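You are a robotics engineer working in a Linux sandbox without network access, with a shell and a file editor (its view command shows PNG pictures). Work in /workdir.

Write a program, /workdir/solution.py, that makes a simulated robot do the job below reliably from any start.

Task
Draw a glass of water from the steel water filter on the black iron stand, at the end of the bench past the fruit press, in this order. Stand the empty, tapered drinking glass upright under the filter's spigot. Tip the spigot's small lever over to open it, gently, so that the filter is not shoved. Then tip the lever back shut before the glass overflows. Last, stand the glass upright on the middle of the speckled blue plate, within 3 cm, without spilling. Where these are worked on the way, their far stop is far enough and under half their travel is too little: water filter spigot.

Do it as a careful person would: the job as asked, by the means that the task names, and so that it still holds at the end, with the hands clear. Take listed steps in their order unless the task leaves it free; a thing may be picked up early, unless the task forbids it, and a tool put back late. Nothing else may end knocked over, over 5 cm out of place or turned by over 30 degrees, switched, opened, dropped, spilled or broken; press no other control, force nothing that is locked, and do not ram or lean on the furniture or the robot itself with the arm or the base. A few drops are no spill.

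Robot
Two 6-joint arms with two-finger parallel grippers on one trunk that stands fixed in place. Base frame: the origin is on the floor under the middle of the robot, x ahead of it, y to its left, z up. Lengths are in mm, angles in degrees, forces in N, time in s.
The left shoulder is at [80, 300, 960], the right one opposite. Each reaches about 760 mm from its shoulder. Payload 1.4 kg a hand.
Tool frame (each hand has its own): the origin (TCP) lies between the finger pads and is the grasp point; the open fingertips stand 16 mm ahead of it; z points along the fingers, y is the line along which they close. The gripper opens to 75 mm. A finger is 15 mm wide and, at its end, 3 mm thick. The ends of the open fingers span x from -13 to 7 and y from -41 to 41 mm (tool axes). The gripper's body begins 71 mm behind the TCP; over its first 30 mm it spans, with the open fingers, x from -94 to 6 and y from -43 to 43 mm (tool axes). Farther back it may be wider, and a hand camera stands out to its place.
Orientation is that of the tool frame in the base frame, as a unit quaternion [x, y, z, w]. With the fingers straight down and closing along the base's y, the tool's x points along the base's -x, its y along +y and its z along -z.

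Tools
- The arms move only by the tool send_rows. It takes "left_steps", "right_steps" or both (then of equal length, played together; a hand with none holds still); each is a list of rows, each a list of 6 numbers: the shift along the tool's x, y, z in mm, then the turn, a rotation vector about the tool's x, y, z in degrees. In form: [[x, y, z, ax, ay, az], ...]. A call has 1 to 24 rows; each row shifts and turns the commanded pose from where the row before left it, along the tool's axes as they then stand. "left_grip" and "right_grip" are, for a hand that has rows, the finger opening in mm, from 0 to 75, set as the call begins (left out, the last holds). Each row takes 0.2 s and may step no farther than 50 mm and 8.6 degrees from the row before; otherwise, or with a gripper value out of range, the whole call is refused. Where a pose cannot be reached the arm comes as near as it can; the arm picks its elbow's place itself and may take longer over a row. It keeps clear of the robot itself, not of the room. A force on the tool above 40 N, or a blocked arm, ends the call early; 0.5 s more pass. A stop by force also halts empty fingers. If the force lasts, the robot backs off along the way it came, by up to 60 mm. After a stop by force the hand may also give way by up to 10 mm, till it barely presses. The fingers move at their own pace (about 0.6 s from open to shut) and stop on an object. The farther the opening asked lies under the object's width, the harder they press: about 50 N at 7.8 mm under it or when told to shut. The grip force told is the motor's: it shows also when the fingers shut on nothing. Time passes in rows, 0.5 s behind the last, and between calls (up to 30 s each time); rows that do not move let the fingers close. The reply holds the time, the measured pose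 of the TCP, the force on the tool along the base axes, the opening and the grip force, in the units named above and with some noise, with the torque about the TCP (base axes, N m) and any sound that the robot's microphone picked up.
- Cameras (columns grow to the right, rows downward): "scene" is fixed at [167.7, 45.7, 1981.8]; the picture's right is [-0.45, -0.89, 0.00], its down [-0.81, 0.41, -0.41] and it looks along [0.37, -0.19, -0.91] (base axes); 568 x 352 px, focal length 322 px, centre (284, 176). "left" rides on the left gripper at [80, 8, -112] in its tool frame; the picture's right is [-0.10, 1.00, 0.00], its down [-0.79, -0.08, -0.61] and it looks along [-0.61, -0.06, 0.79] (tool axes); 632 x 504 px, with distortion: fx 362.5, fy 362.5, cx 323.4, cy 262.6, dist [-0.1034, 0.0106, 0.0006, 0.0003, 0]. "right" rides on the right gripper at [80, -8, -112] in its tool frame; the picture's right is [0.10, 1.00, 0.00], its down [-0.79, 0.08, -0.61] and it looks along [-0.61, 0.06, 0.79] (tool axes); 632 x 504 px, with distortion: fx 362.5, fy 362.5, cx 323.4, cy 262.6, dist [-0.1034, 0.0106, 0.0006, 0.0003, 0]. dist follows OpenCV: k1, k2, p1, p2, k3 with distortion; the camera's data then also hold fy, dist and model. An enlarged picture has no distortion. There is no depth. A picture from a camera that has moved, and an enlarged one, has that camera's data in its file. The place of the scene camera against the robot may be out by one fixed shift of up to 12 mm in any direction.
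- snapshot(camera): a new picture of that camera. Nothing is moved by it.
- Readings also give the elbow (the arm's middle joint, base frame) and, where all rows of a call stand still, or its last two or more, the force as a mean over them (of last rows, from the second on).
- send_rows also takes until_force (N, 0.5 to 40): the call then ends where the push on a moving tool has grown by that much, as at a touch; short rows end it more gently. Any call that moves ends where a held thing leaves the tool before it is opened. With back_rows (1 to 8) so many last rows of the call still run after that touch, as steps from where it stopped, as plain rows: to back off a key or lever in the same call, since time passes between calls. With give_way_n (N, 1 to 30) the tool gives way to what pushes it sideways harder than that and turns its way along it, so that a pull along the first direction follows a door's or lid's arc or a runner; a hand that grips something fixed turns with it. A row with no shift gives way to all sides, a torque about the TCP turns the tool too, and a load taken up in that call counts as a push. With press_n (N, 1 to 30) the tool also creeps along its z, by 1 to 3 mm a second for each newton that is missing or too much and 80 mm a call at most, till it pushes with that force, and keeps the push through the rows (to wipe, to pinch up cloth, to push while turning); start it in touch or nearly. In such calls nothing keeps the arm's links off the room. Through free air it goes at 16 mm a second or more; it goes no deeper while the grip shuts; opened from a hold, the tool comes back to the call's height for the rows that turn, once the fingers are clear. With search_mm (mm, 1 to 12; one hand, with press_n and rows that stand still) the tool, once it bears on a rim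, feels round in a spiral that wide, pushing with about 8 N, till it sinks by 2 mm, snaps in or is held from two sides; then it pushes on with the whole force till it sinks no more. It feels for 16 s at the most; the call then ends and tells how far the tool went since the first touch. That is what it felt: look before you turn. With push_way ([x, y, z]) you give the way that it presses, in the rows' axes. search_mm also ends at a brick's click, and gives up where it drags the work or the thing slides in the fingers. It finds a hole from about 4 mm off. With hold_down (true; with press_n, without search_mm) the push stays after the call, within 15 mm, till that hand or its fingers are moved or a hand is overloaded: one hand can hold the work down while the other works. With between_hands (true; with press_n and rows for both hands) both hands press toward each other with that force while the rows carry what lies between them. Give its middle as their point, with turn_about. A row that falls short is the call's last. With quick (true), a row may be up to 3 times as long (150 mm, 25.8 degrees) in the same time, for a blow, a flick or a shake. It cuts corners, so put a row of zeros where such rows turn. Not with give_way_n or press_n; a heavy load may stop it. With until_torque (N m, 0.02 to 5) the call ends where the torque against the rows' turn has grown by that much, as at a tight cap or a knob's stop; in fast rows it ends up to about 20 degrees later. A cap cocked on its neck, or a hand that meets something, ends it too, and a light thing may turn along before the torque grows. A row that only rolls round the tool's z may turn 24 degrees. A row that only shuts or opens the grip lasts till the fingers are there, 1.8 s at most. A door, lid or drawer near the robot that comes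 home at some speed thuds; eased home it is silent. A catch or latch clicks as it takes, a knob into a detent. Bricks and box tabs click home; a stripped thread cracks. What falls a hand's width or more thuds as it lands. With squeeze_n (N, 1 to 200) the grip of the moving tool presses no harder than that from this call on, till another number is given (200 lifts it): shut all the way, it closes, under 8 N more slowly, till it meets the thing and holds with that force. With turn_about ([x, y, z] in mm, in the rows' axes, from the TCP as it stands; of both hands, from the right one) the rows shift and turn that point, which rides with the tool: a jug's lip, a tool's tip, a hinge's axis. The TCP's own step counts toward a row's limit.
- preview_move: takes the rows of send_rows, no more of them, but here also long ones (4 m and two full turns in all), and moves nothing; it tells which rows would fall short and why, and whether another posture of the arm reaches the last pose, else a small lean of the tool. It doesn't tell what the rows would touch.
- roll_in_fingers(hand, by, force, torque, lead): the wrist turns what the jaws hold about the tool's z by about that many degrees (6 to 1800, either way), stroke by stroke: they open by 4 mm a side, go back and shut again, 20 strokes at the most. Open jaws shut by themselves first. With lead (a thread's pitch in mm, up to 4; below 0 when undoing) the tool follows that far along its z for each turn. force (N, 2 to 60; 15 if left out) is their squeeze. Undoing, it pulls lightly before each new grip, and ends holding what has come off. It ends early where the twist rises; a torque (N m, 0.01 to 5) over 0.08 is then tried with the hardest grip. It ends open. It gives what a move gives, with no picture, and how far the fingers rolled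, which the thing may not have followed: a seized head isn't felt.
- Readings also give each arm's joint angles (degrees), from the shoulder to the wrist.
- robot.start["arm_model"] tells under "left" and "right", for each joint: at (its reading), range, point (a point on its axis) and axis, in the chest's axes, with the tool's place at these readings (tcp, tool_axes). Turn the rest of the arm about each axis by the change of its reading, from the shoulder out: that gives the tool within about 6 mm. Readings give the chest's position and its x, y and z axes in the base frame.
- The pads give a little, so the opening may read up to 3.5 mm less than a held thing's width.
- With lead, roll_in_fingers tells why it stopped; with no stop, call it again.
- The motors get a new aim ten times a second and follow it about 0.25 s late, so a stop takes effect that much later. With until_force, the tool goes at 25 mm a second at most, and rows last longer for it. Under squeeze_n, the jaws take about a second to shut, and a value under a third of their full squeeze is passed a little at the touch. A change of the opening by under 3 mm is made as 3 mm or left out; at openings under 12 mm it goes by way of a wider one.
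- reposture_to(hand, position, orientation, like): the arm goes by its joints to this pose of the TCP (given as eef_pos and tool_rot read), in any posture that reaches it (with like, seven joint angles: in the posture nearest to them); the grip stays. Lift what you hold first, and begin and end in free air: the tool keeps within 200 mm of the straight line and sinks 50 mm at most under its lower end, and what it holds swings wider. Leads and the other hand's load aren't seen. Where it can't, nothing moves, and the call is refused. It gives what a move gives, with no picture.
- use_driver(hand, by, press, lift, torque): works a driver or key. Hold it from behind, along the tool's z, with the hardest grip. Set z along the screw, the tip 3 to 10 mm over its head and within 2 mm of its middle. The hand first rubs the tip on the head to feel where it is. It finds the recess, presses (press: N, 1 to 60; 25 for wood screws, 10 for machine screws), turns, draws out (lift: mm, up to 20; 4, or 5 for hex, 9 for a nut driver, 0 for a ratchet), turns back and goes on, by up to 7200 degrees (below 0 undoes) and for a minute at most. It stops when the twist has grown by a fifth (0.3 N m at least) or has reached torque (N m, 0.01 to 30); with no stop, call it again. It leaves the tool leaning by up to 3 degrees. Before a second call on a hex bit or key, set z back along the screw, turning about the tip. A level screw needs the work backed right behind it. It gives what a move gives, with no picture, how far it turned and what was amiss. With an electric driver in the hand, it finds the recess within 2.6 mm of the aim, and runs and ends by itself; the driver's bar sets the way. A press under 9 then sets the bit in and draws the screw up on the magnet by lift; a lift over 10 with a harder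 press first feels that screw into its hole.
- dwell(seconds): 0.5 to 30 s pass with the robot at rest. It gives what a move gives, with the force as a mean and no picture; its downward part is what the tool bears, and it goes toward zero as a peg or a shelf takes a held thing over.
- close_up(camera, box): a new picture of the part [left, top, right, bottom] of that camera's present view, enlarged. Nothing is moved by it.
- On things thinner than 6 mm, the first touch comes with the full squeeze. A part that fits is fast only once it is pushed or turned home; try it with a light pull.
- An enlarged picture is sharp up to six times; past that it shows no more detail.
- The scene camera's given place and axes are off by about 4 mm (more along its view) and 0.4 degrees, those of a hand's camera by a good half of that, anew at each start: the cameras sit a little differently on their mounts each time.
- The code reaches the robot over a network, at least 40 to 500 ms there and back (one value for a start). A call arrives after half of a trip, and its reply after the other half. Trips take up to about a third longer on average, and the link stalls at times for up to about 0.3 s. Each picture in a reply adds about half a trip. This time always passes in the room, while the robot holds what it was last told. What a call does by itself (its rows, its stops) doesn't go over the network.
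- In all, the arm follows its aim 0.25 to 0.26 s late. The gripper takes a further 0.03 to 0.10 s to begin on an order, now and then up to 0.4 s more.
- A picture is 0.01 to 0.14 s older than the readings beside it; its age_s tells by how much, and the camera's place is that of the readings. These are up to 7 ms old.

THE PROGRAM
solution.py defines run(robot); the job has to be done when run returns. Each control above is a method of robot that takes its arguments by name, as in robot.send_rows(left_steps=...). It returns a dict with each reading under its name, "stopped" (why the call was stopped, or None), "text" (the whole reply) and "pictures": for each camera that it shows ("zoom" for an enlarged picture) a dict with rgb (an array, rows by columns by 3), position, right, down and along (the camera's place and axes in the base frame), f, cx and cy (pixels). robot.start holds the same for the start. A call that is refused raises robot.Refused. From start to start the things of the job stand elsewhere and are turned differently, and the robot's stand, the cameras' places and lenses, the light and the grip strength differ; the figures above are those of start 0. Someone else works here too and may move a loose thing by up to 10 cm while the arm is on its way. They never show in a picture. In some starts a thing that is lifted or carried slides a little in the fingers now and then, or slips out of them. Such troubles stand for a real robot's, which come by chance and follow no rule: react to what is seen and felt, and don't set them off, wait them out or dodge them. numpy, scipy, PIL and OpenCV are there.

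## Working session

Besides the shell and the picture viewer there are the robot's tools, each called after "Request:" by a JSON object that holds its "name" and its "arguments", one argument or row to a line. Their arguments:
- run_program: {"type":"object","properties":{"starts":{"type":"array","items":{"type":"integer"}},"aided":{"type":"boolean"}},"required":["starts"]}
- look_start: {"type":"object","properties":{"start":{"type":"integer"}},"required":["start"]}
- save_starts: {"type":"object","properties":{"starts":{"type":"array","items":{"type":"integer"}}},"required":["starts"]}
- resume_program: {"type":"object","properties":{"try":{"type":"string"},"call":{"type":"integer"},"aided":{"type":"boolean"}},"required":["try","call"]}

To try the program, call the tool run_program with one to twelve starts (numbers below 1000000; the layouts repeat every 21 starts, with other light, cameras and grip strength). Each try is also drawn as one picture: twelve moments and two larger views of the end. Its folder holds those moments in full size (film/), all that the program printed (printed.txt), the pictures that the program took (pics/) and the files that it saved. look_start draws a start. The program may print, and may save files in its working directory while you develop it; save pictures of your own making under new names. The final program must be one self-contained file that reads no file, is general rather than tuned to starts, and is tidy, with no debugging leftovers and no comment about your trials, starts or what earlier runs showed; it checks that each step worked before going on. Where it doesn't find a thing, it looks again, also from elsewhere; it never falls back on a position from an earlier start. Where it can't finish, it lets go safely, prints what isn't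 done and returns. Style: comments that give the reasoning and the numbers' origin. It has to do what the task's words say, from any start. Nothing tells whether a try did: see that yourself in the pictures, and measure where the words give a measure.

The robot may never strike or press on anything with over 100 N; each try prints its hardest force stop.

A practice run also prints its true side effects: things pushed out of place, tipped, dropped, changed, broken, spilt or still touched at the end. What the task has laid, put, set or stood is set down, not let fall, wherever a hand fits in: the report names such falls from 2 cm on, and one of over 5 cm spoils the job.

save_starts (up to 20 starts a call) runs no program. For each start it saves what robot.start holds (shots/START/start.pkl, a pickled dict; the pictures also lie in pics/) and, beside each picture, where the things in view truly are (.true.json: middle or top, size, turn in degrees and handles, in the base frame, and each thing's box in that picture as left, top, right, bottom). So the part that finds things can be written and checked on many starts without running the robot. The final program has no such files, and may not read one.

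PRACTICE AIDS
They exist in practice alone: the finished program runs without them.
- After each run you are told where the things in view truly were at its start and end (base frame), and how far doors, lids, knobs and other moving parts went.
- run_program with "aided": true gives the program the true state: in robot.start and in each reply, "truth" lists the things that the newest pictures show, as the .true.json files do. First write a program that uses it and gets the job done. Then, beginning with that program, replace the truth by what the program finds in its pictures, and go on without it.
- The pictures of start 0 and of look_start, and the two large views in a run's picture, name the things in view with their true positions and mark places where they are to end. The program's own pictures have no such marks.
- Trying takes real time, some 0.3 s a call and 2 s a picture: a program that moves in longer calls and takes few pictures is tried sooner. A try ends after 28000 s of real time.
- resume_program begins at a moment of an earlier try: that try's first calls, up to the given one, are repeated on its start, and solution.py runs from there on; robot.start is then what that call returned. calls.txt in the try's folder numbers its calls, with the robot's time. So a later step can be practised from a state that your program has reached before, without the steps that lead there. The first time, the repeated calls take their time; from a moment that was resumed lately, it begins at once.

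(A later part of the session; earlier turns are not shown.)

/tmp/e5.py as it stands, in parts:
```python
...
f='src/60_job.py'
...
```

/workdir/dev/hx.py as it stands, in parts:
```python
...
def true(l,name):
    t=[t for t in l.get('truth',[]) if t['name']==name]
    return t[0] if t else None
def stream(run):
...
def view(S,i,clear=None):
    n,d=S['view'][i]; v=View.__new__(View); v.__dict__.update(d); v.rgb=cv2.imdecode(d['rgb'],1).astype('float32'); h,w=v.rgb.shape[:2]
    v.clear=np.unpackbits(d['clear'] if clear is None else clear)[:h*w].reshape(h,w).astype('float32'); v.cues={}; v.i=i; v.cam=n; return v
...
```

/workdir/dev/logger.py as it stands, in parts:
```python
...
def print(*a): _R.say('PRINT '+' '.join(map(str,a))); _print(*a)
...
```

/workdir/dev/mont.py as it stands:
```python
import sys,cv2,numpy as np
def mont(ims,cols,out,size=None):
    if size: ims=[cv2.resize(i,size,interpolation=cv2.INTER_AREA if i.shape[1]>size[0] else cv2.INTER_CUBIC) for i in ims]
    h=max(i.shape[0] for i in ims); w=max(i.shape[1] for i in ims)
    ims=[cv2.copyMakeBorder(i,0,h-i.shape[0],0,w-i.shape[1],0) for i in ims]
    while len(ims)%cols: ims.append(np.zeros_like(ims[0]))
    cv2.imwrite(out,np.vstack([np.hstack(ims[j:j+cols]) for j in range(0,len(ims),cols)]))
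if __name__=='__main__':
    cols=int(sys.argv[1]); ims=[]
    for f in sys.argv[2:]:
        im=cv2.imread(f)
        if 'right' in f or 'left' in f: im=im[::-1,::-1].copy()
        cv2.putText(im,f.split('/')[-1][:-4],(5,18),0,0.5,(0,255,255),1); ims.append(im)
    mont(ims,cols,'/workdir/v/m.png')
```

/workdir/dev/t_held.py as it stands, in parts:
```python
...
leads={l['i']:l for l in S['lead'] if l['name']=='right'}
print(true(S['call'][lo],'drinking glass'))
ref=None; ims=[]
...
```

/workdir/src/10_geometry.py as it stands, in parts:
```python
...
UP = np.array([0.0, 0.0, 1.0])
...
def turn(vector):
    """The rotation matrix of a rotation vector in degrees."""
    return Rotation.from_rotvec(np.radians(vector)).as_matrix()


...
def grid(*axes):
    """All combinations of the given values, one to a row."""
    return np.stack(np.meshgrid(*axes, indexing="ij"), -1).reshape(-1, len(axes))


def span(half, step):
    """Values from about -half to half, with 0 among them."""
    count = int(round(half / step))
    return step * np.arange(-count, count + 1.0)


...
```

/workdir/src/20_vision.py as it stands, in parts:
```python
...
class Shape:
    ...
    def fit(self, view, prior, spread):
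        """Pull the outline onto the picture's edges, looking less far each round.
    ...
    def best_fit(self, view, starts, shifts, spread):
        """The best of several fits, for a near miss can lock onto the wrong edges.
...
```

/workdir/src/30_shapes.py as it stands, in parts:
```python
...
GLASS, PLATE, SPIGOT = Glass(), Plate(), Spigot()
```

View /workdir/v/m.png

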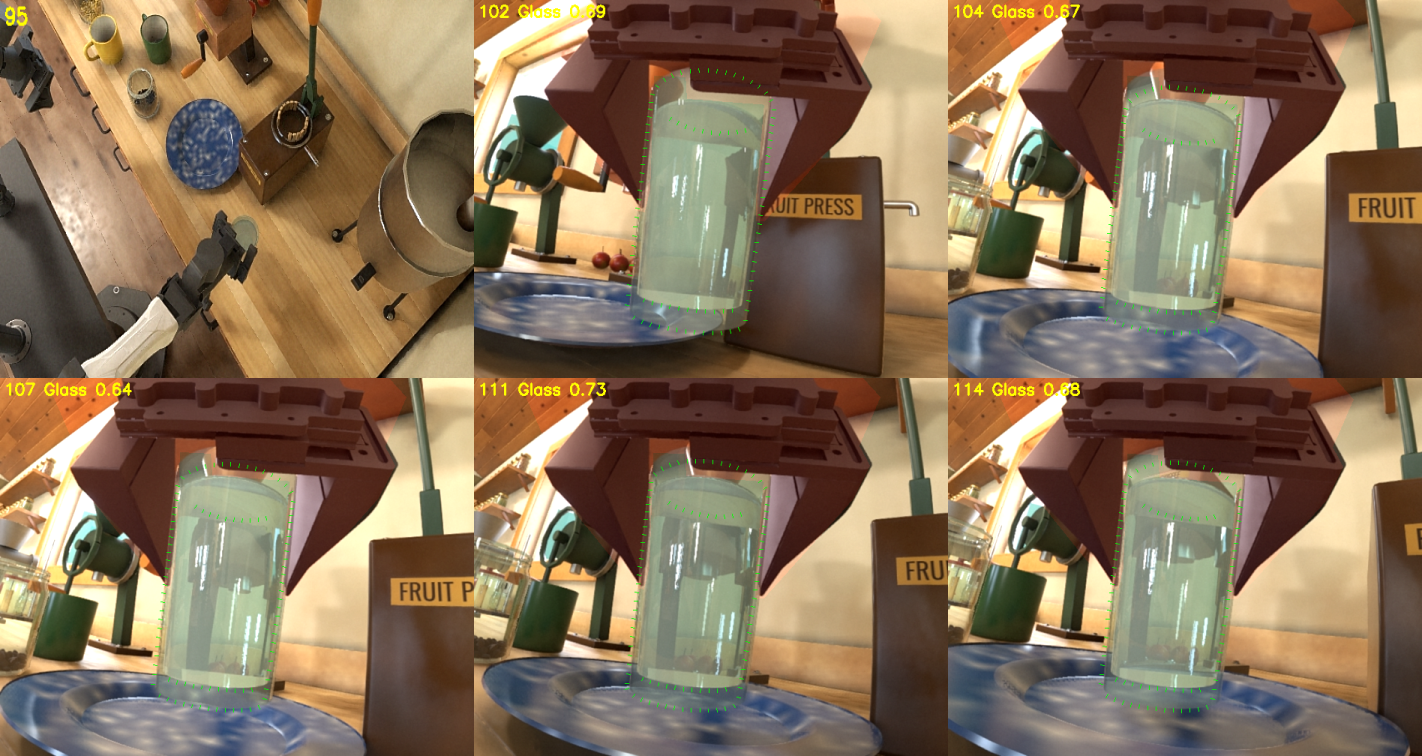

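```bash
cd /workdir/dev; cat > t_track.py <<'E'
from hx import *
import pickle,os
def segments(run):
    S=stream(run); segs=[]; last=None
    for j,n,st,q,guess,slack,spread,clear in S['fit']:
        if n!='Glass': continue
        if slack!=0: last=None; continue
        cam=S['view'][j][0]; l=[l for l in S['lead'] if l['name']==cam and l['i']<j][-1]
        if last is None: segs.append([]); last=1
        segs[-1].append((j,view(S,j,clear),l['place'],l['axes'],l['opening'],guess,st,true(S['call'][j],'drinking glass')))
    return segs
def rel(s,P,A):
    a=A.T@turn(s[3:6])@UP; f=A.T@(s[:3]-P); out=np.cross([0,1,0],a)
    return np.array([-f@a,f@out,np.degrees(np.arctan2(-a[2],-a[0]))])
def broad(v,state,P,axle):
    spread,outward=[3,3,4,3,3,0],np.cross(axle,UP)
    starts=[np.r_[P+turn(s*axle)@(state[:3]-P)+d*outward,state[3:]+s*axle] for s,d in grid(span(20,10),[-6,0])]
    return GLASS.best_fit(v,starts,grid(span(4,2),np.arange(-46,25,2))@[axle,UP],spread)
for run in sys.argv[1:]:
  for seg in segments(run):
    j,v,P,A,w,g,st,t=seg[0]; foot,ax=A.T@(g[:3]-P),A.T@turn(g[3:6])@UP; line=[]; r0=rel(g,P,A)
    for j,v,P,A,w,g,st,t in seg:
        state=np.r_[P+A@foot,np.degrees(np.cross(UP,A@ax))]
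        same=GLASS.fit(v,state,[.15,.15,.15,.1,.1,0])
        other=max(GLASS.fit(v,state,[3,3,4,3,3,0]),broad(v,state,P,A[:,1]),key=lambda f:f[1])
        s,q=other if other[1]>same[1]+0.1 else same
        if q>=0.55: foot,ax=A.T@(s[:3]-P),A.T@turn(s[3:6])@UP
        d=np.round(rel(s,P,A)-r0).astype(int); o=np.round(rel(st,P,A)-r0).astype(int)
        line.append(f"{'*' if s is other[0] else ''}{q:.2f}:{d[0]},{d[1]},{d[2]}"+(f"({o[0]},{o[1]},{o[2]})" if np.abs(o-d).max()>2 else ''))
    print(run,seg[0][0],' '.join(line),flush=True)
E
(python t_track.py 024_start47 021_start4 021_start2 021_start0 > /tmp/a.txt &  python t_track.py 022_start10 024_start43 023_start4 022_start4 024_start49 > /tmp/b.txt; wait); cat /tmp/a.txt /tmp/b.txt
```

```text
024_start47 20 0.80:0,0,0 0.80:0,0,0 0.93:0,0,0 0.92:0,0,0 0.93:0,0,0 0.89:-1,0,0 0.90:0,0,0
024_start47 80 0.76:0,0,0 0.77:0,0,0 0.64:0,0,0 0.70:0,0,0(2,8,-5) 0.71:0,0,0 *0.75:-1,-1,0 *0.75:1,0,-1 *0.79:0,0,-1 *0.78:0,3,0 *0.70:1,5,-7(0,2,-2) *0.65:0,1,1(3,13,-3) *0.68:1,2,-1(3,12,-3) 0.69:1,3,-1(3,10,-1) 0.72:1,3,-1(3,11,-3)
021_start4 22 0.87:0,0,0 *0.96:-1,-1,0 0.86:-1,-1,0 0.87:-1,-1,0 0.86:-1,-1,0 0.91:-1,0,0 0.87:-2,0,-1 *0.93:0,0,1 0.96:0,1,1 1.00:0,1,1 0.97:0,1,1
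021_start4 89 0.99:0,0,0 *0.96:22,1,-6 0.91:22,1,-6 *0.91:25,-6,-6(20,1,-8)
021_start4 119 *1.00:-1,0,0 0.99:-1,0,0 0.91:-1,0,0 0.96:0,0,0 0.93:-1,0,0 *0.93:1,-4,-4 0.78:0,-4,-4 0.82:0,-4,-4 *0.79:-2,-6,-5 0.78:-2,-6,-5 *0.82:-2,-7,-5 *0.67:-8,-4,-7(3,4,-14) *0.76:-7,-6,-7(3,-1,-12) *0.76:-16,-8,-6(2,0,-12) *0.76:-15,-8,-7(2,-1,-12) *0.71:-16,-8,-6(-1,0,-12) 0.74:-15,-8,-6(-1,0,-12)
021_start2 20 *0.92:0,0,0 0.96:0,0,0 *0.82:22,1,-1(20,4,-2) 0.85:22,1,-1(20,4,-2) 0.77:22,1,-1(20,4,-2)
021_start2 52 *0.89:1,2,2(0,-1,0) 0.85:1,2,2(0,-1,0) *0.86:17,-4,-6 0.88:17,-4,-6 *0.86:16,-5,-6
021_start2 82 *0.95:0,0,0 0.92:0,0,0 1.00:0,0,0 *0.98:-1,-1,-1 0.83:0,-1,-1 0.91:0,-1,-1 *0.99:-3,-4,-1 0.97:-3,-4,-1 1.00:-3,-4,-1
021_start2 146 1.00:0,0,0 0.99:0,0,0 0.97:0,0,0 0.90:0,0,0 0.96:0,0,0 *0.98:1,-1,-1 0.86:1,-1,-1 *0.85:1,-1,-1 0.83:1,-1,-1 0.99:1,-1,-1 *0.95:1,-1,-1 *0.72:1,1,0(0,-2,0) 0.69:1,1,0 0.66:1,1,0 0.65:1,1,0 0.66:1,1,0
021_start2 200 0.73:0,0,0 0.76:0,0,0 0.70:0,0,0 0.69:0,0,0 0.75:0,0,0
021_start0 20 0.83:0,0,0 0.77:0,0,0 0.86:0,0,0 0.85:-1,0,0 0.88:0,0,0 *0.89:-1,-2,-1 0.88:-1,-2,-1 0.92:-1,-2,-1 0.95:-1,-2,-1 0.98:-1,-2,-1
021_start0 87 0.82:0,0,0 *0.87:1,0,-1 0.72:0,1,-1 0.74:0,1,-1 0.85:0,1,-1 0.69:0,1,-1 0.85:0,1,-1 0.79:0,1,-1 0.82:0,1,-1 0.81:0,1,-1 *0.79:1,0,-1 *0.72:-1,-3,0(0,1,-2) *0.78:0,1,-2 0.76:0,1,-2 0.78:0,1,-2 0.68:0,1,-2
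022_start10 21 0.93:0,0,0 0.93:0,0,0 0.84:0,0,0 0.88:0,0,0 0.98:0,0,0 0.90:0,0,0 0.91:0,0,0 *0.91:0,0,-1 0.99:0,0,-1 0.98:0,0,-1
022_start10 92 0.82:0,0,0 0.83:0,0,0 0.85:0,0,0 0.82:0,0,0 0.88:0,0,0 0.91:0,0,0 0.88:0,0,0 *0.82:0,1,1 0.85:0,1,1 0.90:0,1,1 0.74:0,1,1 0.72:0,1,1 0.54:0,1,1 0.53:0,1,1 *0.64:1,4,0 0.69:1,4,0
024_start43 23 *0.94:0,1,1 *0.90:0,0,0 *0.84:16,-5,-6 0.80:16,-5,-6
024_start43 50 0.80:0,0,0 0.86:0,0,0 0.83:0,0,0 *0.92:-6,-4,-1 0.85:-6,-4,-1 0.90:-6,-4,-1 0.91:-5,-4,-1 0.97:-5,-3,-1 0.92:-6,-3,-1
024_start43 118 0.82:0,0,0 0.85:0,0,0 0.78:0,0,0 0.77:0,0,0 0.76:0,0,0 0.80:0,0,0 0.80:0,0,0 0.80:0,0,0 0.73:0,0,0 0.68:0,0,0(1,3,-2) 0.71:0,0,0 0.68:0,0,0
023_start4 21 0.94:0,0,0 0.90:0,0,0 *0.76:20,0,-2 0.73:20,0,-2
023_start4 52 *0.96:0,0,0 0.90:0,-1,0 0.80:0,-1,0 0.86:0,0,0 0.90:0,0,0 *0.99:-4,-2,0 0.92:-4,-2,0 0.95:-4,-2,0 0.97:-5,-2,0 1.00:-4,-2,0
023_start4 117 0.98:0,0,0 0.98:0,0,0 0.94:0,0,0 0.95:0,0,0 0.89:0,0,0 0.78:0,0,0(-1,-3,-2) *0.93:-1,-2,-1 0.90:-1,-2,-1 0.97:-1,-2,-1 0.91:0,-2,-1
023_start4 155 0.79:0,0,0 *0.97:-1,-1,-1 *0.88:-1,-2,-2 0.97:-1,-2,-2 0.80:-1,-2,-2 0.72:-1,-2,-2 0.76:-1,-2,-2 0.80:-1,-2,-2
022_start4 21 0.88:0,0,0 0.88:0,0,0 0.83:0,0,0 *0.94:-1,-1,-1 0.89:-1,-1,-1 *0.96:-1,0,0 0.93:0,0,0 0.98:0,0,0 0.94:-1,0,0 0.97:-1,0,0 0.98:0,0,0
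022_start4 90 0.98:0,0,0 1.00:0,0,0 0.92:0,0,0 *0.88:39,-1,-8 0.86:39,-1,-8
022_start4 121 0.94:0,0,0 0.92:0,0,0 0.93:0,0,0 0.90:0,0,0 0.91:0,0,0 0.94:0,0,0 0.85:0,0,0 0.86:0,0,0 0.91:0,0,0 *0.78:-1,-2,-2 *0.75:-3,-5,-3 0.75:-2,-5,-3 0.75:-2,-5,-3 0.82:-2,-5,-3
024_start49 22 *0.96:-1,0,0 0.96:-1,0,0 0.96:-1,0,0 *0.92:-1,0,0 *0.91:-1,0,0 0.92:-1,-1,0 0.98:-1,0,0 0.98:-1,-1,0
024_start49 84 0.90:0,0,0 0.92:0,0,0 0.84:0,0,0 0.83:0,0,0 0.88:0,0,0 0.88:0,0,0 0.89:0,0,0 *0.83:0,0,0 *0.83:1,1,1 0.78:1,1,1 0.79:1,1,1 *0.87:0,0,0
```

```bash
cd /workdir; ls; wc -l src/*.py; cat src/10_geometry.py src/20_vision.py
```

```text
__pycache__
dev
old
pics
runs
shots
solution.py
src
start0
v
   80 src/10_geometry.py
  225 src/20_vision.py
  102 src/30_shapes.py
   66 src/35_camera.py
  282 src/40_arm.py
   31 src/50_gauge.py
  538 src/60_job.py
 1324 total
import time
from itertools import chain

import cv2
import numpy as np
from scipy.ndimage import gaussian_filter1d
from scipy.spatial.transform import Rotation

UP = np.array([0.0, 0.0, 1.0])


class Trouble(Exception):
    """A step that cannot be finished; the text says what went wrong."""


class Stopped(Trouble):
    """A move that ended early: a knock, a slip, or a pose out of reach."""


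# ---------------------------------------------------------------- geometry

def turn(vector):
    """The rotation matrix of a rotation vector in degrees."""
    return Rotation.from_rotvec(np.radians(vector)).as_matrix()


def turn_vector(matrix):
    """The rotation vector, in degrees, of a rotation matrix."""
    return np.degrees(Rotation.from_matrix(matrix).as_rotvec())


def level(yaw):
    """The level unit vector with this heading."""
    return np.array([np.cos(np.radians(yaw)), np.sin(np.radians(yaw)), 0.0])


def heading(vector):
    return np.degrees(np.arctan2(vector[1], vector[0]))


def apart(one, other):
    """The distance between two places, seen from above."""
    return np.hypot(one[0] - other[0], one[1] - other[1])


def attitude(yaw, pitch):
    """Tool axes for fingers that head along yaw, dip by pitch and close level.

    The camera then hangs below the hand: the wrist cannot roll it on top.
    """
    along = level(yaw) * np.cos(np.radians(pitch)) - UP * np.sin(np.radians(pitch))
    across = level(yaw + 90)
    return np.column_stack([np.cross(across, along), across, along])


def grid(*axes):
    """All combinations of the given values, one to a row."""
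    return np.stack(np.meshgrid(*axes, indexing="ij"), -1).reshape(-1, len(axes))


def span(half, step):
    """Values from about -half to half, with 0 among them."""
    count = int(round(half / step))
    return step * np.arange(-count, count + 1.0)


def ring(radius, height, count=48):
    angle = np.arange(count) * 2 * np.pi / count
    return np.column_stack([radius * np.cos(angle), radius * np.sin(angle), np.full(count, float(height))])


def rounded_box(low, high, radius):
    """Points whose convex hull is a box with rounded edges."""
    corners = grid(*zip(np.add(low, radius), np.subtract(high, radius)))
    outward = np.sign(corners - np.add(low, high) / 2)
    fan = grid((0, 1), (0, 1), (0, 1))[1:]
    fan = fan / np.linalg.norm(fan, axis=1, keepdims=True)
    return (corners[:, None] + radius * outward[:, None] * fan).reshape(-1, 3)


# ---------------------------------------------------------------- pictures

class View:
    """A picture, its camera, and the colour cues that set the things apart.

    The cues are logarithms and only their steps across an outline count, so
    brightness and colour cast drop out.
    """

    def __init__(self, picture, shift=0.0):
        self.rgb = picture["rgb"].astype(np.float32)
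        self.origin = np.array(picture["position"], float) + shift
        self.axes = np.array([picture[key] for key in ("right", "down", "along")], float)
        self.focal = np.array([picture["f"], picture.get("fy") or picture["f"]], float)
        self.centre = np.array([picture["cx"], picture["cy"]], float) - 0.5
        lens = picture.get("dist")
        self.lens = None if lens is None else np.array(lens, float)
        self.size = np.array(self.rgb.shape[1::-1])
        self.clear = np.ones(self.rgb.shape[:2], np.float32)
        self.cues = {}

    def project(self, points):
        local = (np.asarray(points, float) - self.origin) @ self.axes.T
        flat = np.clip(local[..., :2] / np.maximum(local[..., 2:], 1.0), -1.6, 1.6)
        if self.lens is not None:
            k1, k2, p1, p2, k3 = self.lens
            x, y = flat[..., 0], flat[..., 1]
            r2 = x * x + y * y
            gain = 1 + r2 * (k1 + r2 * (k2 + r2 * k3))
            flat = np.stack([x * gain + 2 * p1 * x * y + p2 * (r2 + 2 * x * x),
                             y * gain + 2 * p2 * x * y + p1 * (r2 + 2 * y * y)], -1)
        return self.centre + self.focal * flat

    def scale(self, point):
        """Pixels to the millimetre at this point."""
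        return self.focal[0] / max((point - self.origin) @ self.axes[2], 1.0)

    def hide(self, points):
        """Leave out the part of the picture that this convex body covers."""
        hull = cv2.convexHull(np.round(self.project(points)).astype(np.int32))
        cv2.fillConvexPoly(self.clear, hull, 0.0)

    def cue(self, name, blur):
        """The cue as a picture, blurred by so many pixels."""
        key = name, round(max(blur, 0.5), 1)
        if key not in self.cues:
            # The added grey levels keep the grain of dark pixels from swelling.
            red, green, blue = np.log(cv2.GaussianBlur(self.rgb, (0, 0), key[1]) + 12).transpose(2, 0, 1)
            self.cues[key] = {"teal": green - np.maximum(red, blue), "blue": blue - red,
                              "dark": -np.log(np.exp(red) + np.exp(green))}[name]
        return self.cues[key]

    @staticmethod
    def read(image, pixels):
        """The image's values at these pixels, 0 outside it."""
        maps = pixels.reshape(-1, pixels.shape[-2], 2).astype(np.float32)
        return cv2.remap(image, maps, None, cv2.INTER_LINEAR).reshape(pixels.shape[:-1])


class Shape:
    """A thing as convex parts, found in pictures by the outline that they make.

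    A state is [x, y, z, turn about x, y, z (degrees)], then any joint angle.
    """

    cue = "dark"   # the cue, which is higher inside the outline than outside
    step = 0.3     # a step of the cue that counts in full
    solid = True   # whether the parts hide each other
    middle = 0.0   # the height of its middle over its origin
    size = 100.0   # its greatest extent
    pitch = 1.0    # the step in which it is sought from near by; a fit closes a gap of twice that
    play = (0,)    # degrees by which its heading and its joint may differ from a guess
    enough = 0.7   # the share of the outline that has to show; chance edges give under half

    def parts(self, state):
        raise NotImplementedError

    def points(self, state):
        return np.vstack(self.parts(state)) @ turn(state[3:6]).T + state[:3]

    def loops(self, view, state, pixels):
        """The vertex numbers along each outline, with the inside to the right."""
        first = 0
        for part in self.parts(state):
            hull = cv2.convexHull(pixels[first:first + len(part)].astype(np.float32), returnPoints=False)
            yield first + np.append(hull, hull[0])
            first += len(part)

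    def outline(self, view, state, count):
        """About `count` even samples of the outline.

        Gives each one's weights over the vertices, and its outward normal in the picture.
        """
        pixels = view.project(self.points(state))
        loops = list(self.loops(view, state, pixels))
        sides = [np.diff(pixels[loop], axis=0) for loop in loops]
        lengths = [np.linalg.norm(side, axis=1) + 1e-9 for side in sides]
        spacing = sum(length.sum() for length in lengths) / count
        weights, normals = [], []
        for loop, side, length in zip(loops, sides, lengths):
            ends = np.cumsum(length)
            for at in np.arange(spacing / 2, ends[-1], spacing):
                k = np.searchsorted(ends, at)
                weight = np.zeros(len(pixels))
                weight[loop[k]] = (ends[k] - at) / length[k]
                weight[loop[k + 1]] += 1 - weight[loop[k]]
                normal = np.array([side[k, 1], -side[k, 0]]) / length[k]
                beside = tuple(weight @ pixels + normal * 1.5 * view.scale(state[:3]))
                if not (self.solid and any(cv2.pointPolygonTest(pixels[other].astype(np.float32), beside, False) > 0
                                           for other in loops if other is not loop)):
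                    weights.append(weight)
                    normals.append(normal)
        return np.array(weights).reshape(-1, len(pixels)), np.array(normals).reshape(-1, 2)

    def sweep(self, view, state, shifts, width):
        """Score the outline (-1 to 1) at each shift of the state, comparing `width` mm to both sides of it."""
        weights, normals = self.outline(view, state, 60)
        points = weights @ self.points(state)
        reach = max(width * view.scale(state[:3]), 1.2)
        image = view.cue(self.cue, reach / 2.5)
        scores = []
        for some in np.array_split(shifts, len(shifts) // 4000 + 1):
            pixels = view.project(points + some[:, None])
            inner, outer = pixels - reach * normals, pixels + reach * normals
            seen = np.minimum(view.read(view.clear, inner), view.read(view.clear, outer)) > 0.99
            rise = np.tanh((view.read(image, inner) - view.read(image, outer)) / self.step)
            # A partly hidden outline is judged by what shows, as long as most of it does.
            scores.append((rise * seen).sum(1) / np.maximum(seen.sum(1), 0.7 * max(len(points), 1)))
        return np.concatenate(scores)

    def search(self, view, state, half, pitch, count):
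        """The `count` best (score, state) on the level plane within `half` (x, y) of the state.

        The plane is swept in tiles, because the outline changes with the angle it is seen from.
        """
        cell = grid(span(60, pitch), span(60, pitch), [0.0])
        places, scores = [np.zeros((0, 3))], [np.zeros(0)]
        for tile in state[:3] + grid(span(half[0], 120), span(half[1], 120), [0.0]):
            pixel = view.project(tile + cell)
            if (tile - view.origin) @ view.axes[2] > 100 and ((pixel > 0) & (pixel < view.size)).all(1).any():
                places.append(tile + cell)
                scores.append(self.sweep(view, np.r_[tile, state[3:]], cell, 0.8 * pitch))
        places, scores, best = np.vstack(places), np.concatenate(scores), []
        while len(best) < count and scores.max(initial=0) > 0:
            k = np.argmax(scores)
            best.append((scores[k], np.r_[places[k], state[3:]]))
            scores[np.linalg.norm(places - places[k], axis=1) < 40] = 0
        return best

    def edges(self, view, state, reach):
        """The best edge within `reach` mm of each outline sample.

        Gives the samples' weights and normals, the edges' pixels and their strengths.
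        """
        weights, normals = self.outline(view, state, 160)
        pixels = view.project(weights @ self.points(state))
        scale = view.scale(state[:3])
        reach = max(reach * scale, 1.5)
        soft = max(reach / 4, 0.8)
        offsets = span(reach + 3 * soft, 0.5)
        lines = pixels[:, None] + offsets[:, None] * normals[:, None]
        image = view.cue(self.cue, 0.7)
        # Averaging a little way along the edge tames the grain.
        profile = np.mean([view.read(image, lines + k * scale * normals[:, None, ::-1] * [1, -1])
                           for k in (-1, -0.5, 0, 0.5, 1)], axis=0)
        drop = -gaussian_filter1d(profile, 2 * soft, axis=1, order=1) * 2 * np.hypot(soft, 1) * 2.5 / self.step
        peaks = (drop >= np.roll(drop, 1, 1)) & (drop > np.roll(drop, -1, 1)) & (np.abs(offsets) <= reach)
        best = np.argmax(peaks * np.tanh(drop) * np.exp(-0.5 * (offsets / reach) ** 2), axis=1)
        best, rows = np.clip(best, 1, len(offsets) - 2), np.arange(len(best))
        before, peak, after = (drop[rows, best + k] for k in (-1, 0, 1))
        between = np.clip(0.5 * (after - before) / np.maximum(2 * peak - before - after, 1e-6), -1, 1)
        seen = view.read(view.clear, lines).min(1) > 0.99
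        strength = np.clip(peak, 0, 1) * peaks[rows, best]
        found = pixels + (offsets[best] + 0.5 * between)[:, None] * normals
        return weights[seen], normals[seen], found[seen], strength[seen]

    def fit(self, view, prior, spread):
        """Pull the outline onto the picture's edges, looking less far each round.

        `spread` tells how far each number may stray from `prior`; 0 holds it.
        Gives the state and the share of the outline that has an edge on it.
        """
        state, spread = np.array(prior, float), np.array(spread, float)
        free = np.flatnonzero(spread)
        for reach in self.pitch * np.array([2, 1.6, 1.2, 0.9, 0.7, 0.5]):
            weights, normals, found, strength = self.edges(view, state, reach)
            if len(found) < 30:
                return state, 0.0
            scale = view.scale(state[:3])
            tolerance = max(reach / 3 * scale, 0.7)

            def misses(trial):
                return ((view.project(weights @ self.points(trial)) - found) * normals).sum(1) / tolerance

            slopes = np.column_stack([(misses(state + 0.05 * np.eye(len(state))[k]) - misses(state)) / 0.05
                                      for k in free])
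            for _ in range(4):
                miss = misses(state)
                trust = strength / (1 + miss ** 2) ** 2
                state[free] -= np.linalg.solve(
                    slopes.T @ (trust[:, None] * slopes) + np.diag(spread[free] ** -2),
                    slopes.T @ (trust * miss) + (state - prior)[free] / spread[free] ** 2)
        on_edge = (np.abs(misses(state)) < 2) & (strength > 0.25)
        return state, on_edge.sum() / max(len(found), 80)

    def best_fit(self, view, starts, shifts, spread):
        """The best of several fits, for a near miss can lock onto the wrong edges.

        Each start is tried at the two shifts at which its outline scores highest.
        """
        fits = []
        for start in starts:
            scores = self.sweep(view, start, shifts, self.pitch)
            for _ in range(2):
                shift = shifts[np.argmax(scores)]
                scores[np.linalg.norm(shifts - shift, axis=1) < 1.5 * self.pitch] = -1
                fits.append(self.fit(view, np.r_[start[:3] + shift, start[3:]], spread))
        return max(fits, key=lambda fit: fit[1])

    def measure(self, view, guess, slack, spread):
        """Fit a thing that lies within `slack` mm of the guess, from seven depths along the view."""
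        starts = [np.r_[guess[:3] + depth * view.axes[2], guess[3:]] for depth in span(slack, slack / 3)]
        across = grid(span(slack, self.pitch), span(slack, self.pitch), [0.0]) @ view.axes
        return self.best_fit(view, starts, across, spread)
```

```bash
cd /workdir; cat src/30_shapes.py src/35_camera.py
```

```text
class Fingertips(Shape):
    """The ends of the open fingers, in tool axes, as the hand's camera sees them."""

    solid = False
    EDGE = np.array([[-24.8, 37.6, -9.5], [-5.6, 37.5, 14.5], [5.4, 37.7, 15.9], [7.0, 39.8, 14.9], [7.0, 44.3, -10.0]])

    def parts(self, state):
        return [self.EDGE, self.EDGE * [1, -1, 1]]

    def loops(self, view, state, pixels):
        return [np.arange(5), np.arange(9, 4, -1)]


class Glass(Shape):
    """The glass, with its origin in the middle of its foot.

    Each wall adds a step of teal to what lies behind it, so there are edges
    along the outline, the rim's lower arc and the inner floor's lower arc.
    """

    cue, step, solid, middle, size, pitch = "teal", 0.06, False, 57.0, 140.0, 2.0
    enough = 0.6
    HEIGHT, RIM, FOOT, WALL, FLOOR = 115.0, 35.5, 28.6, 3.0, 8.0
    WEIGHT = 2.0  # N: these sizes make 80 ml of glass, at 2.5 g each

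    def radius(self, height):
        return self.FOOT + (self.RIM - self.FOOT) * height / self.HEIGHT

    def volume(self, height):
        """The millilitres that it holds up to this height: a cone's frustum."""
        low, high = self.radius(self.FLOOR) - self.WALL, self.radius(height) - self.WALL
        return np.pi * (height - self.FLOOR) * (low ** 2 + low * high + high ** 2) / 3000

    def parts(self, state):
        return [np.vstack([ring(self.FOOT, 0), ring(self.RIM, self.HEIGHT)]),
                ring(self.RIM - self.WALL / 2, self.HEIGHT), ring(self.radius(self.FLOOR) - self.WALL, self.FLOOR)]

    def loops(self, view, state, pixels):
        outline = next(super().loops(view, state, pixels))
        eye = turn(state[3:6]).T @ (view.origin - state[:3])
        if eye[2] > 1.5 * np.hypot(*eye[:2]):  # from steeply above, the arcs merge with the outline
            return [outline]
        near = int(round(heading(eye) / 7.5)) + np.arange(-8, 9)
        rim = near if eye[2] > self.HEIGHT else near[::-1] + 24
        return [outline, 96 + rim % 48, 144 + near[::-1] % 48]

    def measure_held(self, view, state, pinch, axle):
        """Fit the glass between two pads, which press along `axle` through the point `pinch`.

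        It can have slid between them, at most down to its rim, and swung about that line.
        Staying as it was is far likelier, so any other fit has to be clearly better.
        """
        spread, outward = [3, 3, 4, 3, 3, 0], np.cross(axle, UP)
        same = self.fit(view, state, spread)
        starts = [np.r_[pinch + turn(swing * axle) @ (state[:3] - pinch) + depth * outward, state[3:] + swing * axle]
                  for swing, depth in grid(span(20, 10), span(10, 10))]
        other = self.best_fit(view, starts, grid(span(4, 2), np.arange(-46, 25, 2)) @ [axle, UP], spread)
        return other if other[1] > same[1] + 0.06 else same

    def plausible(self, view, state):
        """Unlike a mug or a full jar, the glass only tints and dims the bench a little, and evenly."""
        weights, normals = self.outline(view, state, 60)
        edge = view.project(weights @ self.points(state))
        inner = np.vstack([edge + (edge.mean(0) - edge) * share for share in (0.15, 0.3, 0.55, 0.8)])
        outer = edge + 6 * view.scale(state[:3]) * normals
        teal, blue, dark = (np.median(view.read(view.cue(cue, 0.6), inner)) - np.median(view.read(view.cue(cue, 0.6), outer))
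                            for cue in ("teal", "blue", "dark"))
        spread = np.ptp(np.percentile(view.read(view.cue("blue", 0.6), inner), [15, 85]))
        return 0.03 < teal < 0.35 and 0.08 < blue < 0.6 and -0.05 < dark < 0.4 and spread < 0.25


class Plate(Shape):
    """The plate's rim, with the origin on the bench under its middle."""

    cue, step, middle, size, pitch = "blue", 0.4, 15.0, 240.0, 3.4
    enough = 0.55
    RADIUS, HEIGHT, WELL = 112.5, 22.0, 5.0

    def parts(self, state):
        return [np.vstack([ring(self.RADIUS, self.HEIGHT, 96), ring(70, 0)])]


class Spigot(Shape):
    """The spigot: block, nozzle and lever. The origin is the lever's pivot on top of the block.

    Its x runs toward the tank. The state's last number is the lever's lean toward the tank.
    """

    middle, size, pitch, play = -7.0, 65.0, 1.5, (3, 15)
    SHUT, OPEN = -25.0, 25.0
    HEIGHT = 196.0  # of the pivot over the bench, given by the stand
    BLOCK = rounded_box((-15, -12, -22.5), (35, 12, -0.5), 1.6)
    NOZZLE = np.vstack([ring(6, -22, 20), ring(6, -35.5, 20), ring(5, -36.5, 20)]) - [3.3, 0, 0]
    LEVER = rounded_box((-3, -6, 0), (3, 6, 22), 2.3)

    def parts(self, state):
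        return [self.BLOCK, self.NOZZLE, self.LEVER @ turn([0, state[6], 0]).T]


GLASS, PLATE, SPIGOT = Glass(), Plate(), Spigot()


# ---------------------------------------------------------------- the cameras

class Camera:
    """What the scene camera and the hands' cameras have in common."""

    wobble = 0.4  # degrees by which its stated axes may be off

    def __init__(self, robot, name):
        self.robot, self.name = robot, name

    def view(self, picture=None):
        """A picture as a View. Without a picture, it only serves to project."""
        return View(picture or self.robot.start["pictures"][self.name])

    def look(self, point=None, size=None):
        """A new View: the whole picture, or enlarged so that `size` mm around `point` fill its height."""
        if point is None:
            return self.view(self.robot.snapshot(camera=self.name)["pictures"][self.name])
        whole = self.view()
        # Enlarging past six times adds nothing.
        half = whole.size * np.clip(size * whole.scale(point) / whole.size[1], 1 / 6, 0.98) / 2
        middle = np.clip(whole.project(point), half, whole.size - half)
        box = [int(side) for side in np.r_[middle - half, middle + half]]
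        return self.view(self.robot.close_up(camera=self.name, box=box)["pictures"]["zoom"])

    def sight(self, shape, guess, slack, hidden=None, enough=None):
        """The state of a thing within `slack` mm of the guess, or None if it is not seen there.

        `hidden` holds the corners of something that stands in front of it.
        """
        view = self.look(guess[:3] + shape.middle * UP, shape.size + 2 * slack)
        if hidden is not None:
            view.hide(hidden)
        state, share = shape.measure(view, guess, slack, np.r_[slack, slack, slack, self.wobble, self.wobble, shape.play])
        return state if share >= (enough or shape.enough) else None


class Overhead(Camera):
    """The scene camera. It tells where things are to a few centimetres, which the hand's camera then refines."""

    def __init__(self, robot):
        super().__init__(robot, "scene")

    def seek(self, shape, around, half):
        """The likely states of a thing within `half` (x, y) of a state, best first."""
        view = self.look()
        # The steps are about a pixel for the small things, and coarser for the plate's broad rim.
        for _, guess in shape.search(view, around, half, 8 if shape is PLATE else 3, 8 if shape is GLASS else 4):
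            if shape is not GLASS:
                guess = self.sight(shape, guess, 20)
            elif not GLASS.plausible(view, guess):  # from above it is too faint to be fitted
                guess = None
            if guess is not None:
                yield guess

    def glass_on(self, plate):
        """The foot of a glass near the middle of a plate as this camera has sighted it, or None."""
        well = np.r_[plate[:3] + PLATE.WELL * UP, 0, 0, 0]
        state = self.sight(GLASS, well, 40)
        if state is None:
            return None
        # Its distance from the camera is unsure, so follow the line of sight down to the plate.
        ray = state[:3] - self.view().origin
        return state[:3] + ray * (well[2] - state[2]) / ray[2]
```

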